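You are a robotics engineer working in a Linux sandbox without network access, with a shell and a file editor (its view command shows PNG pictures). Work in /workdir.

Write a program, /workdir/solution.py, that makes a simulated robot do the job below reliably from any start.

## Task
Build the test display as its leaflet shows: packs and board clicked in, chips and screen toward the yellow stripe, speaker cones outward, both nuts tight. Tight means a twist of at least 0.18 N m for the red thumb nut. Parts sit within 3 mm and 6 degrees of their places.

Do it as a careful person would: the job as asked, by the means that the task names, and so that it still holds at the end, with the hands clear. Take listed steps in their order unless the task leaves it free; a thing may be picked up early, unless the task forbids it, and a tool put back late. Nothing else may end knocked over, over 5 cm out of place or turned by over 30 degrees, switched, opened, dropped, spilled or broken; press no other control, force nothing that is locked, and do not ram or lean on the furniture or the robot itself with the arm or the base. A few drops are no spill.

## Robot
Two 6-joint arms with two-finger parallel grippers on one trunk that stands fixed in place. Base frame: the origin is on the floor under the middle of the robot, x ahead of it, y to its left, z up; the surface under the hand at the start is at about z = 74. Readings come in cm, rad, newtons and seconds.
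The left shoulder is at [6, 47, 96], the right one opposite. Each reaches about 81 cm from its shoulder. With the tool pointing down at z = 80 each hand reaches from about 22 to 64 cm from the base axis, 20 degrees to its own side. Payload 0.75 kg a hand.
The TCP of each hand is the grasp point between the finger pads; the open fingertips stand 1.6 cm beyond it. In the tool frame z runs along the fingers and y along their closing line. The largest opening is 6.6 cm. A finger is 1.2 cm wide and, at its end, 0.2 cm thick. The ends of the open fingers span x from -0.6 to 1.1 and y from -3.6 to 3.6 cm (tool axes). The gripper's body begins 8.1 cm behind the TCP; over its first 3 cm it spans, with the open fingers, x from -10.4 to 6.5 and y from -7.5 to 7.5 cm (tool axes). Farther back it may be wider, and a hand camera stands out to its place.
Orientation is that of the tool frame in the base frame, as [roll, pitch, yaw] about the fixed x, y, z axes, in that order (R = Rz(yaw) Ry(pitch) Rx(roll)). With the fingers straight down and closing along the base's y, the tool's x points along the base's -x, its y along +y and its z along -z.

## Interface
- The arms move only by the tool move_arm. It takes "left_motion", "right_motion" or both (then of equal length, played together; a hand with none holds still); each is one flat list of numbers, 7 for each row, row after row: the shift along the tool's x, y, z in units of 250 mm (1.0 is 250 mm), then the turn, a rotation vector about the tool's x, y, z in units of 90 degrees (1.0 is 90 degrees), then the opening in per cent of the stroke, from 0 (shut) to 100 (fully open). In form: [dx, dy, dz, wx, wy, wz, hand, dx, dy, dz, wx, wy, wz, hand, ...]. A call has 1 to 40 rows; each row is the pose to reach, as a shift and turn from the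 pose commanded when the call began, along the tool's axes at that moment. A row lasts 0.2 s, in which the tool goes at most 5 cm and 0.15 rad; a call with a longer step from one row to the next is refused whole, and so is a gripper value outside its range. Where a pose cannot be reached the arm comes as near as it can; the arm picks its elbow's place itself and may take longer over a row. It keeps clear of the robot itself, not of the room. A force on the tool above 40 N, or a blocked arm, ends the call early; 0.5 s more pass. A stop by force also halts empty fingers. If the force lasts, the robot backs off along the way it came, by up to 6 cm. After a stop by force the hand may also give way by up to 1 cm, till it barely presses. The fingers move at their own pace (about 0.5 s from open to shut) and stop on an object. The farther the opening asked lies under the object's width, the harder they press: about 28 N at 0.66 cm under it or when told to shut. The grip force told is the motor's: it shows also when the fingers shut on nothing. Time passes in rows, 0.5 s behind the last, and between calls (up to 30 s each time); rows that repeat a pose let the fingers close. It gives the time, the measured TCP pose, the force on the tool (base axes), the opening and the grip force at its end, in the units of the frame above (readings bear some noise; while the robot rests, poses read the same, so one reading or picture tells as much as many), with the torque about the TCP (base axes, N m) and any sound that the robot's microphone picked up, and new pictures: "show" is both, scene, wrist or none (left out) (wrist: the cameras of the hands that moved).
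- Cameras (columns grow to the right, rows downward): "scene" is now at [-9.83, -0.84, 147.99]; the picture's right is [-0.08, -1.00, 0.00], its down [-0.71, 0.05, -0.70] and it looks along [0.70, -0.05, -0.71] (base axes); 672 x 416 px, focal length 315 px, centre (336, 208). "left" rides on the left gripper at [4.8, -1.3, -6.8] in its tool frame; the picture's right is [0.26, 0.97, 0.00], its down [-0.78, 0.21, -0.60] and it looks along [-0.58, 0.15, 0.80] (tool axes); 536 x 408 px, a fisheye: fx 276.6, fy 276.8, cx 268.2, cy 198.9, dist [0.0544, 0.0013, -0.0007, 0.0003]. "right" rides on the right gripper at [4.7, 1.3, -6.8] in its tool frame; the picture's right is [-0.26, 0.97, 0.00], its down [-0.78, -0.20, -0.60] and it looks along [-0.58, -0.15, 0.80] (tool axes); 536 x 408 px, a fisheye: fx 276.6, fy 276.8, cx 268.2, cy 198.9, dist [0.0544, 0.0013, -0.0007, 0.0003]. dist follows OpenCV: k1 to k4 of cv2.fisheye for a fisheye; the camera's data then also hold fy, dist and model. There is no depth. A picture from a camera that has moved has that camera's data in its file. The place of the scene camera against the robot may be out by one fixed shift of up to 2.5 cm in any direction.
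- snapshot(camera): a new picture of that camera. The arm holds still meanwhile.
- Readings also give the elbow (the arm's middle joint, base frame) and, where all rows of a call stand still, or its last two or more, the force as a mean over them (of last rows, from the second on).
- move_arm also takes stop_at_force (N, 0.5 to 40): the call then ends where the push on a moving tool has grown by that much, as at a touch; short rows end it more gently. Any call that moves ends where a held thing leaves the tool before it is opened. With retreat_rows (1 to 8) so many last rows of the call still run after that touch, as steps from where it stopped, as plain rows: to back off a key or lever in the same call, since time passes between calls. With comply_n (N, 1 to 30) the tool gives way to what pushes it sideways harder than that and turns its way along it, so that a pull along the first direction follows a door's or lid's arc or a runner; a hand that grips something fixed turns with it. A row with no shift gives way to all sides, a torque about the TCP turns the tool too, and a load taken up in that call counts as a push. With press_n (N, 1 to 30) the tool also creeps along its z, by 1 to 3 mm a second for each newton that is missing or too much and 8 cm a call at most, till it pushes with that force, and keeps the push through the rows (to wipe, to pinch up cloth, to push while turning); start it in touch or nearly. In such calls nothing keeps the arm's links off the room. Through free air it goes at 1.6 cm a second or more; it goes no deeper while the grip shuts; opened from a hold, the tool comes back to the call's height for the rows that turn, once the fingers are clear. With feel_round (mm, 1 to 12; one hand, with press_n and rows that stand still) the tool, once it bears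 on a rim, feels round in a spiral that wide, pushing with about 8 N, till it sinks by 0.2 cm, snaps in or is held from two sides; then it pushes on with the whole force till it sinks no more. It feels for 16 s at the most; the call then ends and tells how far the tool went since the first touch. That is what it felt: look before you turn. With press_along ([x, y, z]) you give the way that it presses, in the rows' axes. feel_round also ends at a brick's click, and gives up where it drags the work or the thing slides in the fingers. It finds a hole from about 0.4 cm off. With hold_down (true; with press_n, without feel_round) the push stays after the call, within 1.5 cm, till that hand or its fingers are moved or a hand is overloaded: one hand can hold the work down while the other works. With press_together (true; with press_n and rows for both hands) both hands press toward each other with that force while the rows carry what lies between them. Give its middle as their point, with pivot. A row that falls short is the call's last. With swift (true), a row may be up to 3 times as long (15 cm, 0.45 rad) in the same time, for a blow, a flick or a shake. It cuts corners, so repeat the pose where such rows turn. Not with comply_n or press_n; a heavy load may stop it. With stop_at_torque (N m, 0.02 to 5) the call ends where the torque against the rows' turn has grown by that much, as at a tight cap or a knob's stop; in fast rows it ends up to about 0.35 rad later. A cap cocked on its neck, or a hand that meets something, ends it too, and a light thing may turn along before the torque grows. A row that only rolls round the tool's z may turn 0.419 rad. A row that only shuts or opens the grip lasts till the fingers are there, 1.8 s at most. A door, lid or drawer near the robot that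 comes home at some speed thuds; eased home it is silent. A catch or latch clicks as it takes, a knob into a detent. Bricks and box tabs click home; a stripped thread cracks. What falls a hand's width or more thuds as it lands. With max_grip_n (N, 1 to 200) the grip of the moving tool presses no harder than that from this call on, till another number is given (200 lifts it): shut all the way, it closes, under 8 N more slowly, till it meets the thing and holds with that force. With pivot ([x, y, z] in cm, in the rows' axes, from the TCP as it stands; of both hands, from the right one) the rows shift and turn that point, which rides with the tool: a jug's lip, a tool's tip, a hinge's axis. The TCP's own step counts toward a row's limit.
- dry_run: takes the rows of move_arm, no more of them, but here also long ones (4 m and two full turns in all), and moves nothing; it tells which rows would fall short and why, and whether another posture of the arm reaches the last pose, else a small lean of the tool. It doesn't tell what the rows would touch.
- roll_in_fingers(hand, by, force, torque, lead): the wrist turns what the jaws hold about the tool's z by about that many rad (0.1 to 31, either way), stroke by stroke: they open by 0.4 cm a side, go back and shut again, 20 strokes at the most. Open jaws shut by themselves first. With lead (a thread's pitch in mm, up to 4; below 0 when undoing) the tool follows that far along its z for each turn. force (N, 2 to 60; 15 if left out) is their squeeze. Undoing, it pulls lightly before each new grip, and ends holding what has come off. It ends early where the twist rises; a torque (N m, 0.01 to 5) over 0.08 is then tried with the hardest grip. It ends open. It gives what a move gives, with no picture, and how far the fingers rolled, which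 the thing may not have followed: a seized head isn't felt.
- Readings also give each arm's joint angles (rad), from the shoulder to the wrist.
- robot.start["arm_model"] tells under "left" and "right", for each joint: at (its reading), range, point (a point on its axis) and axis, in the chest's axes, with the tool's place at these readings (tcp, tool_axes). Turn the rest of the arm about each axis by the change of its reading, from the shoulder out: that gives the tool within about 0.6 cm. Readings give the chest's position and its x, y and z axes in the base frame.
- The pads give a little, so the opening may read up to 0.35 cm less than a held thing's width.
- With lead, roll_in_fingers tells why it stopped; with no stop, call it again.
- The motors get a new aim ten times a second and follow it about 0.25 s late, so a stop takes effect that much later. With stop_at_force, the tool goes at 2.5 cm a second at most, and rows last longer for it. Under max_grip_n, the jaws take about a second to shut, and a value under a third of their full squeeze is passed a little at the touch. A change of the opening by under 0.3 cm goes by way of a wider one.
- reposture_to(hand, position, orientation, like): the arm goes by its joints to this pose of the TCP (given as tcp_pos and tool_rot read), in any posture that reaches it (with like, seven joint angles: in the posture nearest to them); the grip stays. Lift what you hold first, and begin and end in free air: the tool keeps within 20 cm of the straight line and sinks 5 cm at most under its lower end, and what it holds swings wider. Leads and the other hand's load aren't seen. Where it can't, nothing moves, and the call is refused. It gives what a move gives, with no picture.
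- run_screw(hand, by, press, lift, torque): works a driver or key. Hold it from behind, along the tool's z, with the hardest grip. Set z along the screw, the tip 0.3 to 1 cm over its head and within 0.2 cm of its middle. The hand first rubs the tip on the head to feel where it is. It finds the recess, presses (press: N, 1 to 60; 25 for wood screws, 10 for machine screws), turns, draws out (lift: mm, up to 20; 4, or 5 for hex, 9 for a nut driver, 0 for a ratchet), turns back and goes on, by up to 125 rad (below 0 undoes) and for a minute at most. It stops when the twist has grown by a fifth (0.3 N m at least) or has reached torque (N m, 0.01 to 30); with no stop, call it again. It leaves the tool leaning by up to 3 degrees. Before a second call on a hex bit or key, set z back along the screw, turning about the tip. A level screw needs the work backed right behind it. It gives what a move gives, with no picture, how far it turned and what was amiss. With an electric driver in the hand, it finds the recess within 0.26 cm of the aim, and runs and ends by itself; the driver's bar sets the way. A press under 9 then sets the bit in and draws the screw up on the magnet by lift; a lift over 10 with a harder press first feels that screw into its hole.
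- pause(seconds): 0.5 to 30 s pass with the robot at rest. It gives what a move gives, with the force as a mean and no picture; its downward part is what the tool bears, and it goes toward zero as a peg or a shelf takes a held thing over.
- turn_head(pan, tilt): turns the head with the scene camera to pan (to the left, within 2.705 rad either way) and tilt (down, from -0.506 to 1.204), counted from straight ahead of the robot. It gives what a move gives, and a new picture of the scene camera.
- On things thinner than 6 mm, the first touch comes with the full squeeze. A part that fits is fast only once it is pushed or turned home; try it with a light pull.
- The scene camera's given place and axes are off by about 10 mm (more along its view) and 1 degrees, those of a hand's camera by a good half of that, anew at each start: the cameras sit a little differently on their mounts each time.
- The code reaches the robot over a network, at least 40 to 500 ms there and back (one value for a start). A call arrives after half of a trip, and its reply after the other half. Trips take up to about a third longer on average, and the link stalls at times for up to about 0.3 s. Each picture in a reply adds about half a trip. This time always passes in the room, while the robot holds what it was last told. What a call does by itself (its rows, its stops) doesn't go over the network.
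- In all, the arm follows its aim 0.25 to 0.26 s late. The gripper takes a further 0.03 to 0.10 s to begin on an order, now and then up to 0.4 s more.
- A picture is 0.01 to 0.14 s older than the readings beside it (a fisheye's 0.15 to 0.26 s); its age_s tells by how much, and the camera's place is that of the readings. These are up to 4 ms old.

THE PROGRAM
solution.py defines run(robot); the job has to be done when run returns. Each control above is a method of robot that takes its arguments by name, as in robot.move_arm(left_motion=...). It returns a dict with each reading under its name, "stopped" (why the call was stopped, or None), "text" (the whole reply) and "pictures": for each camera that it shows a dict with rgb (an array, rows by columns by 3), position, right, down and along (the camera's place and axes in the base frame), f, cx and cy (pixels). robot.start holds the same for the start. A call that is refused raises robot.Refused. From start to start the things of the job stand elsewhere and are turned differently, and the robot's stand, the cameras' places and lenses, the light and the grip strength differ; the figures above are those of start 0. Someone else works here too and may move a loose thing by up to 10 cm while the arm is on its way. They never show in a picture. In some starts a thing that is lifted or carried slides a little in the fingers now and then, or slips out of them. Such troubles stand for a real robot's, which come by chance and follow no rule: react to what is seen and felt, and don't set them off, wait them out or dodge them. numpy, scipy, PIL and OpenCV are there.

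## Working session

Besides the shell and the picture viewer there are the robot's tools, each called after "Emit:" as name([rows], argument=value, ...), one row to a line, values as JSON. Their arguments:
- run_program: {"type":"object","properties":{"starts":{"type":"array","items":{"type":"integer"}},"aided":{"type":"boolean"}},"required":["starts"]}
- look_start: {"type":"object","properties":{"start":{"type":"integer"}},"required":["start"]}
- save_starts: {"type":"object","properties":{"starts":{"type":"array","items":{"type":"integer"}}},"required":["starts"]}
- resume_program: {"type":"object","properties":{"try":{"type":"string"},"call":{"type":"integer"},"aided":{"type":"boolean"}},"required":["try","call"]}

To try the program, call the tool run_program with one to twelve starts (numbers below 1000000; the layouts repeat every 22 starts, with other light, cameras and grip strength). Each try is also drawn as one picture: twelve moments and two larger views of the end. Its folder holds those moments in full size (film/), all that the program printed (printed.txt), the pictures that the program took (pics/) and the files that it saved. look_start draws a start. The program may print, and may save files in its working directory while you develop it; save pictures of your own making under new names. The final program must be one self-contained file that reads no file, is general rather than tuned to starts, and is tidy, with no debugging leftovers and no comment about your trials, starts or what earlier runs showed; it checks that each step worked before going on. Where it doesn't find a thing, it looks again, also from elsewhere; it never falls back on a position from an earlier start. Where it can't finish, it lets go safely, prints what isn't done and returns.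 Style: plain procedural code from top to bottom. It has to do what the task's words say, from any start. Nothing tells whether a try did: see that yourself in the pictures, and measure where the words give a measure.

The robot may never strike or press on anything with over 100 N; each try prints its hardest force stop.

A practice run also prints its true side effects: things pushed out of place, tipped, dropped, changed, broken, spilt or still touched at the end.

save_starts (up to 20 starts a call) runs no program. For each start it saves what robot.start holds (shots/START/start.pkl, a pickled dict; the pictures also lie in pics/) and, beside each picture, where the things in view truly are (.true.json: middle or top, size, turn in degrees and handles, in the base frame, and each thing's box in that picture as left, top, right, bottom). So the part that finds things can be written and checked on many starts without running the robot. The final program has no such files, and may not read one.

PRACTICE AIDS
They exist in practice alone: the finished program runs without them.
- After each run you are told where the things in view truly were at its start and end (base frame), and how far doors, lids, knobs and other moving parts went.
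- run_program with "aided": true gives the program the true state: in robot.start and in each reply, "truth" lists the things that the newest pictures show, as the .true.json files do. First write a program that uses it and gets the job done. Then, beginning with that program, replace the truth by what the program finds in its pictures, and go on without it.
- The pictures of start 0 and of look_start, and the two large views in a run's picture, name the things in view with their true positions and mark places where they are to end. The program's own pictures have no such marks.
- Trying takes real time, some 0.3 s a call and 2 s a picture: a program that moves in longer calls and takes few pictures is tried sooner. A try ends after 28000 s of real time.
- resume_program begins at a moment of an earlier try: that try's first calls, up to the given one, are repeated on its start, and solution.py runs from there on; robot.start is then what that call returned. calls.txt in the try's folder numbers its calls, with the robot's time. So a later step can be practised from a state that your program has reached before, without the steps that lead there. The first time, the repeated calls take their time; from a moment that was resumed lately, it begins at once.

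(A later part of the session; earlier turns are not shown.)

Emit:
run_program(starts=[80,117,128,102,97,122,126,105,88,90,94])

```text
start 80: the program ran to its end; ended at 1668 s after 641 calls; force stops 0; side effects: none; picture: runs/027_start80/film.png
truly, at the start (base frame, cm): screen panel middle [31.3, 25.5, 78.6], turned -93.0 degrees; back wall middle [52.3, 24.4, 78.6], turned -93.0 degrees; display lid middle [50.9, 3.4, 76.7], turned -95.0 degrees; slotted post middle [47.6, -11.9, 78.8], turned -92.0 degrees; slotted post middle [47.7, -19.0, 78.9], turned -94.0 degrees; slotted post middle [53.1, -12.1, 78.8], turned -92.0 degrees; slotted post middle [52.9, -19.1, 78.8], turned -92.0 degrees; speaker plate middle [45.8, 28.8, 78.6], turned -93.0 degrees; speaker plate middle [45.4, 20.6, 78.6], turned -93.0 degrees; driver board middle [38.0, 25.1, 77.9], turned -93.0 degrees; battery pack middle [40.2, -11.6, 77.9], turned -92.0 degrees; red thumb nut middle [32.6, -13.5, 75.3], turned 103.0 degrees; battery pack middle [43.8, -17.9, 77.7], turned 79.0 degrees; red thumb nut middle [32.9, -18.4, 75.3], turned 88.0 degrees; post board middle [42.5, -15.2, 75.2], turned -92.0 degrees; display base middle [35.5, 5.5, 79.8], turned -90.0 degrees
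truly, at the end (base frame, cm): screen panel middle [32.5, 5.5, 79.8], turned -90.0 degrees; display lid middle [35.6, 5.5, 85.0], turned -90.0 degrees; slotted post middle [32.5, 12.3, 79.5], turned -91.0 degrees; slotted post middle [38.5, 12.3, 79.5], turned 0.0 degrees; slotted post middle [32.5, -1.3, 79.5], turned 0.0 degrees; speaker plate middle [35.5, 12.0, 79.8], turned -180.0 degrees; red thumb nut middle [38.5, -1.3, 84.9], turned 79.0 degrees; red thumb nut middle [32.5, 12.3, 84.9], turned -86.0 degrees; clean filter middle [31.0, 44.7, 77.1], turned 90.0 degrees; filter hood middle [38.5, 59.2, 84.0], turned 90.0 degrees; clogged filter middle [38.5, 59.2, 82.9], turned 90.0 degrees; panel rack middle [41.8, 25.0, 74.8], turned -93.0 degrees; red scrap tray middle [45.5, 44.2, 75.8], turned -90.0 degrees; fume extractor middle [38.5, 59.2, 81.8], turned -90.0 degrees; post board middle [42.4, -15.4, 75.2], turned -92.0 degrees; display base middle [35.5, 5.5, 79.8], turned -90.0 degrees
The display is built.

start 117: the program ran to its end; ended at 1790 s after 812 calls; force stops 0; side effects: none; picture: runs/027_start117/film.png
truly, at the start (base frame, cm): screen panel middle [33.0, 20.6, 78.6], turned -85.0 degrees; back wall middle [54.0, 22.4, 78.6], turned -85.0 degrees; display lid middle [53.9, -1.7, 76.7], turned -101.0 degrees; slotted post middle [44.3, -16.1, 78.8], turned -86.0 degrees; slotted post middle [44.8, -23.1, 78.8], turned -86.0 degrees; slotted post middle [49.8, -15.8, 78.8], turned -86.0 degrees; slotted post middle [50.2, -22.7, 78.8], turned -86.0 degrees; speaker plate middle [47.0, 25.9, 78.6], turned -85.0 degrees; speaker plate middle [47.7, 17.7, 78.6], turned -85.0 degrees; driver board middle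 [39.7, 21.2, 77.9], turned -85.0 degrees; battery pack middle [40.4, -21.6, 77.9], turned -87.0 degrees; red thumb nut middle [29.2, -19.5, 75.3], turned 7.0 degrees; battery pack middle [32.1, -24.9, 75.6], turned 128.0 degrees; red thumb nut middle [34.4, -16.2, 75.4], turned 161.0 degrees; display base middle [40.5, 0.5, 79.8], turned -90.0 degrees; panel rack middle [43.5, 21.5, 74.8], turned -85.0 degrees
truly, at the end (base frame, cm): screen panel middle [33.0, 20.6, 78.6], turned -85.0 degrees; back wall middle [53.9, 22.4, 78.6], turned -85.0 degrees; display lid middle [53.9, -1.7, 76.7], turned -101.0 degrees; slotted post middle [44.3, -16.1, 78.8], turned -86.0 degrees; slotted post middle [44.8, -23.1, 78.8], turned -86.0 degrees; slotted post middle [49.8, -15.8, 78.8], turned -86.0 degrees; slotted post middle [33.3, 1.0, 75.0], turned -2.0 degrees; speaker plate middle [47.0, 25.9, 78.6], turned -85.0 degrees; speaker plate middle [47.6, 17.7, 78.6], turned -85.0 degrees; driver board middle [39.0, 0.5, 79.1], turned -90.0 degrees; battery pack middle [41.6, 3.1, 78.6], turned -90.0 degrees; red thumb nut middle [29.2, -19.5, 75.3], turned 7.0 degrees; battery pack middle [41.6, -2.1, 78.6], turned -90.0 degrees; red thumb nut middle [34.4, -16.2, 75.4], turned 161.0 degrees; clean filter middle [36.0, 39.7, 77.1], turned 90.0 degrees; filter hood middle [43.5, 54.2, 84.0], turned 90.0 degrees
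back left post: the left arm was stopped: stopped in row 9 (left hand): the held thing left the tool; the commanded pose is now the measured one
back left post: the post is not where it was
back left post: the post is not where it was
back left post: the post is not where it was
back left post: the post is not where it was
back left post: the post is not where it was
back left post: the post is not where it was
back left post: the post is not where it was
Not done: back left post, back right post, front left post, front right post, right speaker, left speaker, back wall, screen, lid, front left nut, back right nut

start 128: the program ran to its end; ended at 1569 s after 590 calls; force stops 0; side effects: none; picture: runs/027_start128/film.png
truly, at the start (base frame, cm): screen panel middle [29.1, 5.4, 78.6], turned -89.0 degrees; back wall middle [50.1, 5.9, 78.6], turned -89.0 degrees; display lid middle [47.1, -15.2, 76.7], turned -93.0 degrees; slotted post middle [42.4, -30.0, 78.8], turned -95.0 degrees; slotted post middle [41.8, -37.0, 78.8], turned -95.0 degrees; slotted post middle [47.9, -30.5, 78.8], turned -95.0 degrees; slotted post middle [47.3, -37.4, 78.8], turned -95.0 degrees; speaker plate middle [43.4, 9.9, 78.6], turned -89.0 degrees; speaker plate middle [43.6, 1.7, 78.6], turned -89.0 degrees; driver board middle [35.9, 5.6, 77.9], turned -89.0 degrees; battery pack middle [30.0, -32.9, 76.4], turned -46.0 degrees; red thumb nut middle [28.0, -28.7, 75.3], turned 85.0 degrees; battery pack middle [31.5, -36.9, 77.9], turned -99.0 degrees; red thumb nut middle [27.2, -35.8, 75.4], turned 85.0 degrees; display base middle [35.5, -14.5, 79.8], turned -90.0 degrees; panel rack middle [39.6, 5.7, 74.8], turned -89.0 degrees
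truly, at the end (base frame, cm): screen panel middle [32.4, -14.5, 79.8], turned -91.0 degrees; display lid middle [35.4, -14.6, 85.0], turned -90.0 degrees; slotted post middle [32.3, -21.4, 79.5], turned -90.0 degrees; slotted post middle [38.3, -21.4, 79.5], turned 0.0 degrees; slotted post middle [32.4, -7.8, 79.5], turned 0.0 degrees; slotted post middle [38.4, -7.8, 79.5], turned 0.0 degrees; speaker plate middle [35.4, -8.1, 79.8], turned 180.0 degrees; speaker plate middle [35.4, -21.1, 79.8], turned -1.0 degrees; red thumb nut middle [38.3, -21.4, 84.9], turned -105.0 degrees; red thumb nut middle [32.4, -7.8, 84.9], turned 25.0 degrees; hood nut middle [38.5, 39.2, 88.9], turned -90.0 degrees; filter hood middle [38.5, 39.2, 84.0], turned 90.0 degrees; clogged filter middle [38.5, 39.2, 82.9], turned 90.0 degrees; clean filter middle [31.0, 24.7, 77.1], turned 90.0 degrees; fume extractor middle [38.5, 39.2, 81.8], turned -90.0 degrees; post board middle [36.8, -33.1, 75.2], turned -95.0 degrees
The display is built.

start 102: the program ran to its end; ended at 1609 s after 659 calls; force stops 0; side effects: none; picture: runs/027_start102/film.png
truly, at the start (base frame, cm): screen panel middle [31.3, 25.4, 78.6], turned -93.0 degrees; back wall middle [52.3, 24.3, 78.6], turned -93.0 degrees; display lid middle [50.9, 3.4, 76.7], turned -95.0 degrees; slotted post middle [47.6, -11.9, 78.8], turned -92.0 degrees; slotted post middle [47.7, -19.0, 78.9], turned -94.0 degrees; slotted post middle [53.1, -12.1, 78.8], turned -92.0 degrees; slotted post middle [52.9, -19.1, 78.8], turned -92.0 degrees; speaker plate middle [45.8, 28.8, 78.6], turned -93.0 degrees; speaker plate middle [45.4, 20.6, 78.6], turned -93.0 degrees; driver board middle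 [38.0, 25.1, 77.9], turned -93.0 degrees; battery pack middle [40.1, -11.6, 77.9], turned -92.0 degrees; red thumb nut middle [32.6, -13.5, 75.3], turned 103.0 degrees; battery pack middle [43.8, -18.0, 77.7], turned 79.0 degrees; red thumb nut middle [32.9, -18.4, 75.3], turned 88.0 degrees; display base middle [35.5, 5.5, 79.8], turned -90.0 degrees; post board middle [42.5, -15.2, 75.2], turned -92.0 degrees
truly, at the end (base frame, cm): screen panel middle [32.5, 5.4, 79.8], turned -90.0 degrees; display lid middle [35.5, 5.4, 85.0], turned -91.0 degrees; slotted post middle [32.5, -1.3, 79.5], turned 0.0 degrees; slotted post middle [38.6, 12.3, 79.5], turned 0.0 degrees; slotted post middle [32.6, 12.3, 79.5], turned -91.0 degrees; speaker plate middle [35.5, -1.0, 79.8], turned -1.0 degrees; red thumb nut middle [38.5, -1.4, 84.9], turned 124.0 degrees; red thumb nut middle [32.6, 12.3, 84.9], turned -170.0 degrees; clean filter middle [31.0, 44.7, 77.1], turned 90.0 degrees; hood nut middle [38.5, 59.2, 88.9], turned -90.0 degrees; filter hood middle [38.5, 59.2, 84.0], turned 90.0 degrees; clogged filter middle [38.5, 59.2, 82.9], turned 90.0 degrees; panel rack middle [41.8, 24.9, 74.8], turned -93.0 degrees; red scrap tray middle [45.5, 44.2, 75.8], turned -90.0 degrees; fume extractor middle [38.5, 59.2, 81.8], turned -90.0 degrees; post board middle [42.3, -15.3, 75.2], turned -92.0 degrees
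front left nut: the nut is not where it was
The display is built.

start 97: the program ran to its end; ended at 1576 s after 639 calls; force stops 0; side effects: none; picture: runs/027_start97/film.png
truly, at the start (base frame, cm): screen panel middle [32.2, 17.7, 78.6], turned -89.0 degrees; back wall middle [53.2, 18.1, 78.6], turned -89.0 degrees; display lid middle [50.8, -3.9, 76.7], turned -78.0 degrees; slotted post middle [43.9, -20.5, 78.8], turned -95.0 degrees; slotted post middle [43.3, -27.5, 78.8], turned -95.0 degrees; slotted post middle [49.4, -21.0, 78.8], turned -95.0 degrees; slotted post middle [48.8, -28.0, 78.8], turned -95.0 degrees; speaker plate middle [46.5, 22.0, 78.6], turned -89.0 degrees; speaker plate middle [46.6, 13.8, 78.6], turned -89.0 degrees; driver board middle [38.9, 17.8, 77.9], turned -89.0 degrees; battery pack middle [39.4, -19.1, 77.9], turned 72.0 degrees; red thumb nut middle [29.1, -21.5, 75.3], turned 102.0 degrees; battery pack middle [32.0, -17.4, 77.9], turned 166.0 degrees; red thumb nut middle [28.8, -26.3, 75.3], turned 85.0 degrees; display base middle [35.5, -4.5, 79.8], turned -90.0 degrees; panel rack middle [42.7, 17.9, 74.8], turned -89.0 degrees
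truly, at the end (base frame, cm): screen panel middle [32.6, -4.3, 79.8], turned -91.0 degrees; display lid middle [35.6, -4.3, 85.0], turned -91.0 degrees; slotted post middle [32.7, 2.5, 79.5], turned 0.0 degrees; slotted post middle [32.5, -11.1, 79.5], turned -1.0 degrees; slotted post middle [38.6, 2.4, 79.5], turned -91.0 degrees; speaker plate middle [35.7, 2.1, 79.8], turned 179.0 degrees; red thumb nut middle [32.6, 2.5, 84.9], turned 77.0 degrees; red thumb nut middle [38.4, -11.2, 84.9], turned 114.0 degrees; filter hood middle [38.5, 49.2, 84.0], turned 90.0 degrees; clean filter middle [31.0, 34.7, 77.1], turned 90.0 degrees; clogged filter middle [38.5, 49.2, 82.9], turned 90.0 degrees; fume extractor middle [38.5, 49.2, 81.8], turned -90.0 degrees; post board middle [38.5, -23.7, 75.2], turned -95.0 degrees; red scrap tray middle [45.5, 34.2, 75.8], turned -90.0 degrees; panel rack middle [42.5, 18.0, 74.8], turned -89.0 degrees
The display is built.

start 122: the program ran to its end; ended at 1789 s after 661 calls; force stops 0; side effects: none; picture: runs/027_start122/film.png
truly, at the start (base frame, cm): screen panel middle [29.7, 23.9, 78.6], turned -90.0 degrees; back wall middle [50.7, 23.8, 78.6], turned -90.0 degrees; display lid middle [51.1, 4.9, 76.7], turned -91.0 degrees; slotted post middle [46.3, -16.3, 78.8], turned -95.0 degrees; slotted post middle [45.7, -23.3, 78.8], turned -95.0 degrees; slotted post middle [51.8, -16.8, 78.8], turned -95.0 degrees; slotted post middle [51.2, -23.8, 78.8], turned -95.0 degrees; speaker plate middle [44.0, 27.9, 78.6], turned -90.0 degrees; speaker plate middle [44.0, 19.7, 78.6], turned -90.0 degrees; driver board middle [36.4, 23.8, 77.9], turned -90.0 degrees; battery pack middle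 [38.8, -15.6, 77.9], turned -95.0 degrees; red thumb nut middle [31.9, -15.1, 75.3], turned 85.0 degrees; battery pack middle [31.5, -19.1, 75.6], turned 92.0 degrees; red thumb nut middle [29.4, -26.0, 75.1], turned 50.0 degrees; post board middle [41.0, -19.4, 75.2], turned -95.0 degrees; display base middle [35.5, 0.5, 79.8], turned -90.0 degrees
truly, at the end (base frame, cm): screen panel middle [32.5, 0.4, 79.8], turned -91.0 degrees; display lid middle [35.4, 0.4, 85.0], turned -91.0 degrees; slotted post middle [32.6, 7.2, 79.5], turned -90.0 degrees; slotted post middle [32.4, -6.4, 79.5], turned -1.0 degrees; slotted post middle [38.6, 7.2, 79.5], turned -91.0 degrees; speaker plate middle [35.5, 6.8, 79.8], turned 179.0 degrees; speaker plate middle [35.4, -6.1, 79.8], turned -1.0 degrees; red thumb nut middle [32.5, 7.2, 84.9], turned 170.0 degrees; red thumb nut middle [38.4, -6.4, 84.9], turned 87.0 degrees; clean filter middle [31.0, 39.7, 77.1], turned 90.0 degrees; filter hood middle [38.5, 54.2, 84.0], turned 90.0 degrees; clogged filter middle [38.5, 54.2, 82.9], turned 90.0 degrees; fume extractor middle [38.5, 54.2, 81.8], turned -90.0 degrees; panel rack middle [40.0, 23.9, 74.8], turned -90.0 degrees; red scrap tray middle [45.5, 39.2, 75.8], turned -90.0 degrees; post board middle [40.8, -19.5, 75.2], turned -95.0 degrees
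The display is built.

start 126: the program ran to its end; ended at 1605 s after 658 calls; force stops 0; side effects: none; picture: runs/027_start126/film.png
truly, at the start (base frame, cm): screen panel middle [38.5, 11.1, 78.6], turned -86.0 degrees; back wall middle [59.4, 12.6, 78.6], turned -86.0 degrees; display lid middle [59.1, -9.3, 76.7], turned -105.0 degrees; slotted post middle [49.9, -26.6, 78.8], turned -94.0 degrees; slotted post middle [49.4, -33.6, 78.8], turned -94.0 degrees; slotted post middle [55.4, -27.0, 78.8], turned -94.0 degrees; slotted post middle [54.9, -33.9, 78.8], turned -94.0 degrees; speaker plate middle [52.5, 16.2, 78.6], turned -86.0 degrees; speaker plate middle [53.1, 8.0, 78.6], turned -86.0 degrees; driver board middle [45.2, 11.6, 77.9], turned -86.0 degrees; battery pack middle [41.4, -27.1, 78.5], turned 146.0 degrees; red thumb nut middle [35.9, -27.2, 75.3], turned -159.0 degrees; battery pack middle [44.7, -32.9, 77.9], turned 85.0 degrees; red thumb nut middle [39.3, -33.0, 75.3], turned -138.0 degrees; post board middle [44.7, -29.8, 75.2], turned -94.0 degrees; display base middle [45.5, -9.5, 79.8], turned -90.0 degrees
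truly, at the end (base frame, cm): screen panel middle [42.3, -9.5, 79.8], turned -91.0 degrees; display lid middle [45.3, -9.5, 85.0], turned -91.0 degrees; slotted post middle [42.4, -2.6, 79.5], turned -2.0 degrees; slotted post middle [42.1, -16.3, 79.5], turned -91.0 degrees; slotted post middle [48.4, -2.7, 79.5], turned -91.0 degrees; slotted post middle [48.2, -16.4, 79.5], turned 0.0 degrees; speaker plate middle [45.4, -3.0, 79.8], turned 179.0 degrees; speaker plate middle [45.2, -15.9, 79.8], turned -1.0 degrees; red thumb nut middle [48.2, -16.4, 84.9], turned 168.0 degrees; red thumb nut middle [42.4, -2.6, 84.9], turned 7.0 degrees; hood nut middle [48.5, 44.2, 88.9], turned -90.0 degrees; filter hood middle [48.5, 44.2, 84.0], turned 90.0 degrees; clean filter middle [41.0, 29.7, 77.1], turned 90.0 degrees; clogged filter middle [48.5, 44.2, 82.9], turned 90.0 degrees; post board middle [44.3, -30.0, 75.2], turned -94.0 degrees; fume extractor middle [48.5, 44.2, 81.8], turned -90.0 degrees
The display is built.

start 105: the program ran to its end; ended at 1450 s after 651 calls; force stops 0; side effects: none; picture: runs/027_start105/film.png
truly, at the start (base frame, cm): screen panel middle [30.7, 10.6, 78.6], turned -93.0 degrees; back wall middle [51.7, 9.6, 78.6], turned -93.0 degrees; display lid middle [51.7, -9.2, 76.7], turned -94.0 degrees; slotted post middle [54.7, -25.0, 78.9], turned -94.0 degrees; slotted post middle [54.2, -32.1, 78.9], turned -90.0 degrees; slotted post middle [59.9, -25.4, 78.8], turned -94.0 degrees; slotted post middle [59.5, -32.4, 78.8], turned -94.0 degrees; speaker plate middle [45.2, 14.0, 78.6], turned -93.0 degrees; speaker plate middle [44.8, 5.8, 78.6], turned -93.0 degrees; driver board middle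 [37.4, 10.3, 77.9], turned -93.0 degrees; battery pack middle [50.8, -25.7, 77.8], turned -76.0 degrees; red thumb nut middle [39.9, -24.2, 75.3], turned 86.0 degrees; battery pack middle [50.1, -33.6, 77.5], turned 90.0 degrees; red thumb nut middle [40.4, -28.7, 75.3], turned -173.0 degrees; display base middle [40.5, -9.5, 79.8], turned -90.0 degrees; panel rack middle [41.2, 10.1, 74.8], turned -93.0 degrees
truly, at the end (base frame, cm): screen panel middle [37.4, -9.7, 79.8], turned -90.0 degrees; display lid middle [40.4, -9.5, 85.0], turned -89.0 degrees; slotted post middle [37.3, -2.8, 79.5], turned 1.0 degrees; slotted post middle [43.4, -16.4, 79.5], turned 1.0 degrees; slotted post middle [37.4, -16.4, 79.5], turned 0.0 degrees; slotted post middle [43.3, -2.7, 79.5], turned 1.0 degrees; speaker plate middle [40.3, -3.2, 79.8], turned -179.0 degrees; red thumb nut middle [43.4, -16.4, 84.9], turned -11.0 degrees; red thumb nut middle [37.3, -2.8, 84.9], turned 62.0 degrees; hood nut middle [43.5, 44.2, 88.9], turned -90.0 degrees; filter hood middle [43.5, 44.2, 84.0], turned 90.0 degrees; clean filter middle [36.0, 29.7, 77.1], turned 90.0 degrees; clogged filter middle [43.5, 44.2, 82.9], turned 90.0 degrees; fume extractor middle [43.5, 44.2, 81.8], turned -90.0 degrees; post board middle [49.0, -28.3, 75.2], turned -94.0 degrees; red scrap tray middle [50.5, 29.2, 75.8], turned -90.0 degrees
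back right nut: the nut is not where it was
The display is built.

start 88: the program ran to its end; ended at 1605 s after 681 calls; force stops 0; side effects: none; picture: runs/027_start88/film.png
truly, at the start (base frame, cm): screen panel middle [29.2, 28.7, 78.6], turned -90.0 degrees; back wall middle [50.2, 28.7, 78.6], turned -90.0 degrees; display lid middle [53.4, 9.6, 76.7], turned -94.0 degrees; slotted post middle [47.4, -6.1, 78.8], turned -96.0 degrees; slotted post middle [46.6, -13.1, 78.8], turned -96.0 degrees; slotted post middle [52.8, -6.7, 78.8], turned -96.0 degrees; slotted post middle [52.0, -13.7, 78.8], turned -96.0 degrees; speaker plate middle [43.5, 32.8, 78.6], turned -90.0 degrees; speaker plate middle [43.5, 24.6, 78.6], turned -90.0 degrees; driver board middle [35.9, 28.7, 77.9], turned -90.0 degrees; battery pack middle [39.9, -5.2, 77.9], turned -96.0 degrees; red thumb nut middle [30.6, -6.0, 75.3], turned -165.0 degrees; battery pack middle [39.1, -12.3, 77.9], turned -96.0 degrees; red thumb nut middle [32.1, -13.7, 75.3], turned -157.0 degrees; panel rack middle [39.7, 28.7, 74.8], turned -90.0 degrees; display base middle [40.5, 10.5, 79.8], turned -90.0 degrees
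truly, at the end (base frame, cm): screen panel middle [37.2, 10.4, 79.8], turned -92.0 degrees; display lid middle [40.2, 10.4, 85.0], turned -91.0 degrees; slotted post middle [37.1, 3.7, 79.5], turned -92.0 degrees; slotted post middle [43.0, 3.5, 79.5], turned -91.0 degrees; slotted post middle [37.4, 17.3, 79.5], turned -1.0 degrees; speaker plate middle [40.1, 4.0, 79.8], turned -1.0 degrees; red thumb nut middle [37.4, 17.3, 84.9], turned -151.0 degrees; red thumb nut middle [43.1, 3.5, 84.9], turned 122.0 degrees; clean filter middle [36.0, 49.7, 77.1], turned 90.0 degrees; panel rack middle [39.6, 28.7, 74.8], turned -90.0 degrees; filter hood middle [43.5, 64.2, 84.0], turned 90.0 degrees; clogged filter middle [43.5, 64.2, 82.9], turned 90.0 degrees; red scrap tray middle [50.5, 49.2, 75.8], turned -90.0 degrees; display base middle [40.2, 10.4, 79.8], turned -92.0 degrees; post board middle [42.0, -9.1, 75.2], turned -97.0 degrees; fume extractor middle [43.5, 64.2, 81.8], turned -90.0 degrees
The display is built.

start 90: the program ran to its end; ended at 1701 s after 671 calls; force stops 0; side effects: none; picture: runs/027_start90/film.png
truly, at the start (base frame, cm): screen panel middle [30.6, 19.4, 78.6], turned -92.0 degrees; back wall middle [51.6, 18.8, 78.6], turned -92.0 degrees; display lid middle [56.5, 0.5, 76.7], turned -78.0 degrees; slotted post middle [53.1, -15.2, 78.8], turned -84.0 degrees; slotted post middle [53.8, -22.1, 78.8], turned -84.0 degrees; slotted post middle [58.6, -14.6, 78.8], turned -84.0 degrees; slotted post middle [59.3, -21.6, 78.8], turned -84.0 degrees; speaker plate middle [45.1, 23.1, 78.6], turned -92.0 degrees; speaker plate middle [44.9, 14.9, 78.6], turned -92.0 degrees; driver board middle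 [37.4, 19.2, 77.9], turned -92.0 degrees; battery pack middle [45.6, -15.8, 77.9], turned -84.0 degrees; red thumb nut middle [39.0, -15.3, 75.3], turned 102.0 degrees; battery pack middle [46.3, -22.9, 77.9], turned -84.0 degrees; red thumb nut middle [39.4, -23.5, 75.3], turned 96.0 degrees; panel rack middle [41.1, 19.1, 74.8], turned -92.0 degrees; display base middle [40.5, 0.5, 79.8], turned -90.0 degrees
truly, at the end (base frame, cm): screen panel middle [37.6, 0.4, 79.8], turned -91.0 degrees; display lid middle [40.5, 0.5, 85.0], turned -91.0 degrees; slotted post middle [43.6, 7.2, 79.5], turned -91.0 degrees; slotted post middle [37.6, 7.2, 79.5], turned -1.0 degrees; slotted post middle [37.4, -6.4, 79.5], turned -1.0 degrees; red thumb nut middle [43.4, -6.4, 84.9], turned 139.0 degrees; red thumb nut middle [37.6, 7.3, 84.9], turned -49.0 degrees; clean filter middle [36.0, 39.7, 77.1], turned 90.0 degrees; filter hood middle [43.5, 54.2, 84.0], turned 90.0 degrees; clogged filter middle [43.5, 54.2, 82.9], turned 90.0 degrees; panel rack middle [40.9, 19.3, 74.8], turned -91.0 degrees; fume extractor middle [43.5, 54.2, 81.8], turned -90.0 degrees; red scrap tray middle [50.5, 39.2, 75.8], turned -90.0 degrees; post board middle [48.4, -19.2, 75.2], turned -85.0 degrees
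front left nut: the nut is not where it was
The display is built.

start 94: the program ran to its end; ended at 1712 s after 767 calls; force stops 0; side effects: none; picture: runs/027_start94/film.png
truly, at the start (base frame, cm): screen panel middle [29.7, 28.2, 78.6], turned -91.0 degrees; back wall middle [50.7, 28.0, 78.6], turned -91.0 degrees; display lid middle [54.4, 5.3, 76.7], turned -70.0 degrees; slotted post middle [54.5, -11.3, 78.8], turned -89.0 degrees; slotted post middle [54.6, -18.3, 78.8], turned -89.0 degrees; slotted post middle [60.0, -11.2, 78.8], turned -89.0 degrees; slotted post middle [60.1, -18.2, 78.8], turned -89.0 degrees; speaker plate middle [44.1, 32.1, 78.6], turned -91.0 degrees; speaker plate middle [44.0, 23.9, 78.6], turned -91.0 degrees; driver board middle [36.4, 28.1, 77.9], turned -91.0 degrees; battery pack middle [50.8, -13.7, 77.9], turned -101.0 degrees; red thumb nut middle [40.0, -11.4, 75.3], turned 91.0 degrees; battery pack middle [47.1, -18.5, 77.9], turned -89.0 degrees; red thumb nut middle [42.4, -17.0, 75.3], turned -167.0 degrees; panel rack middle [40.2, 28.1, 74.8], turned -91.0 degrees; display base middle [40.5, 5.5, 79.8], turned -90.0 degrees
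truly, at the end (base frame, cm): screen panel middle [37.4, 5.4, 79.8], turned -91.0 degrees; display lid middle [40.4, 5.4, 85.0], turned -91.0 degrees; slotted post middle [37.5, 12.2, 79.5], turned -91.0 degrees; slotted post middle [43.5, 12.1, 79.5], turned -91.0 degrees; slotted post middle [37.2, -1.4, 79.5], turned -1.0 degrees; speaker plate middle [40.5, 11.8, 79.8], turned 179.0 degrees; red thumb nut middle [37.5, 12.2, 84.9], turned -140.0 degrees; red thumb nut middle [43.2, -1.5, 84.9], turned -146.0 degrees; clean filter middle [36.0, 44.7, 77.1], turned 90.0 degrees; panel rack middle [40.0, 28.1, 74.8], turned -91.0 degrees; filter hood middle [43.5, 59.2, 84.0], turned 90.0 degrees; red scrap tray middle [50.5, 44.2, 75.8], turned -90.0 degrees; fume extractor middle [43.5, 59.2, 81.8], turned -90.0 degrees
The display is built.
```

```bash
cd /workdir && cmp solution.py final_1340.py && echo same && python3 -m py_compile solution.py && echo compiles && wc -l solution.py
```

```text
same
compiles
2093 solution.py
```

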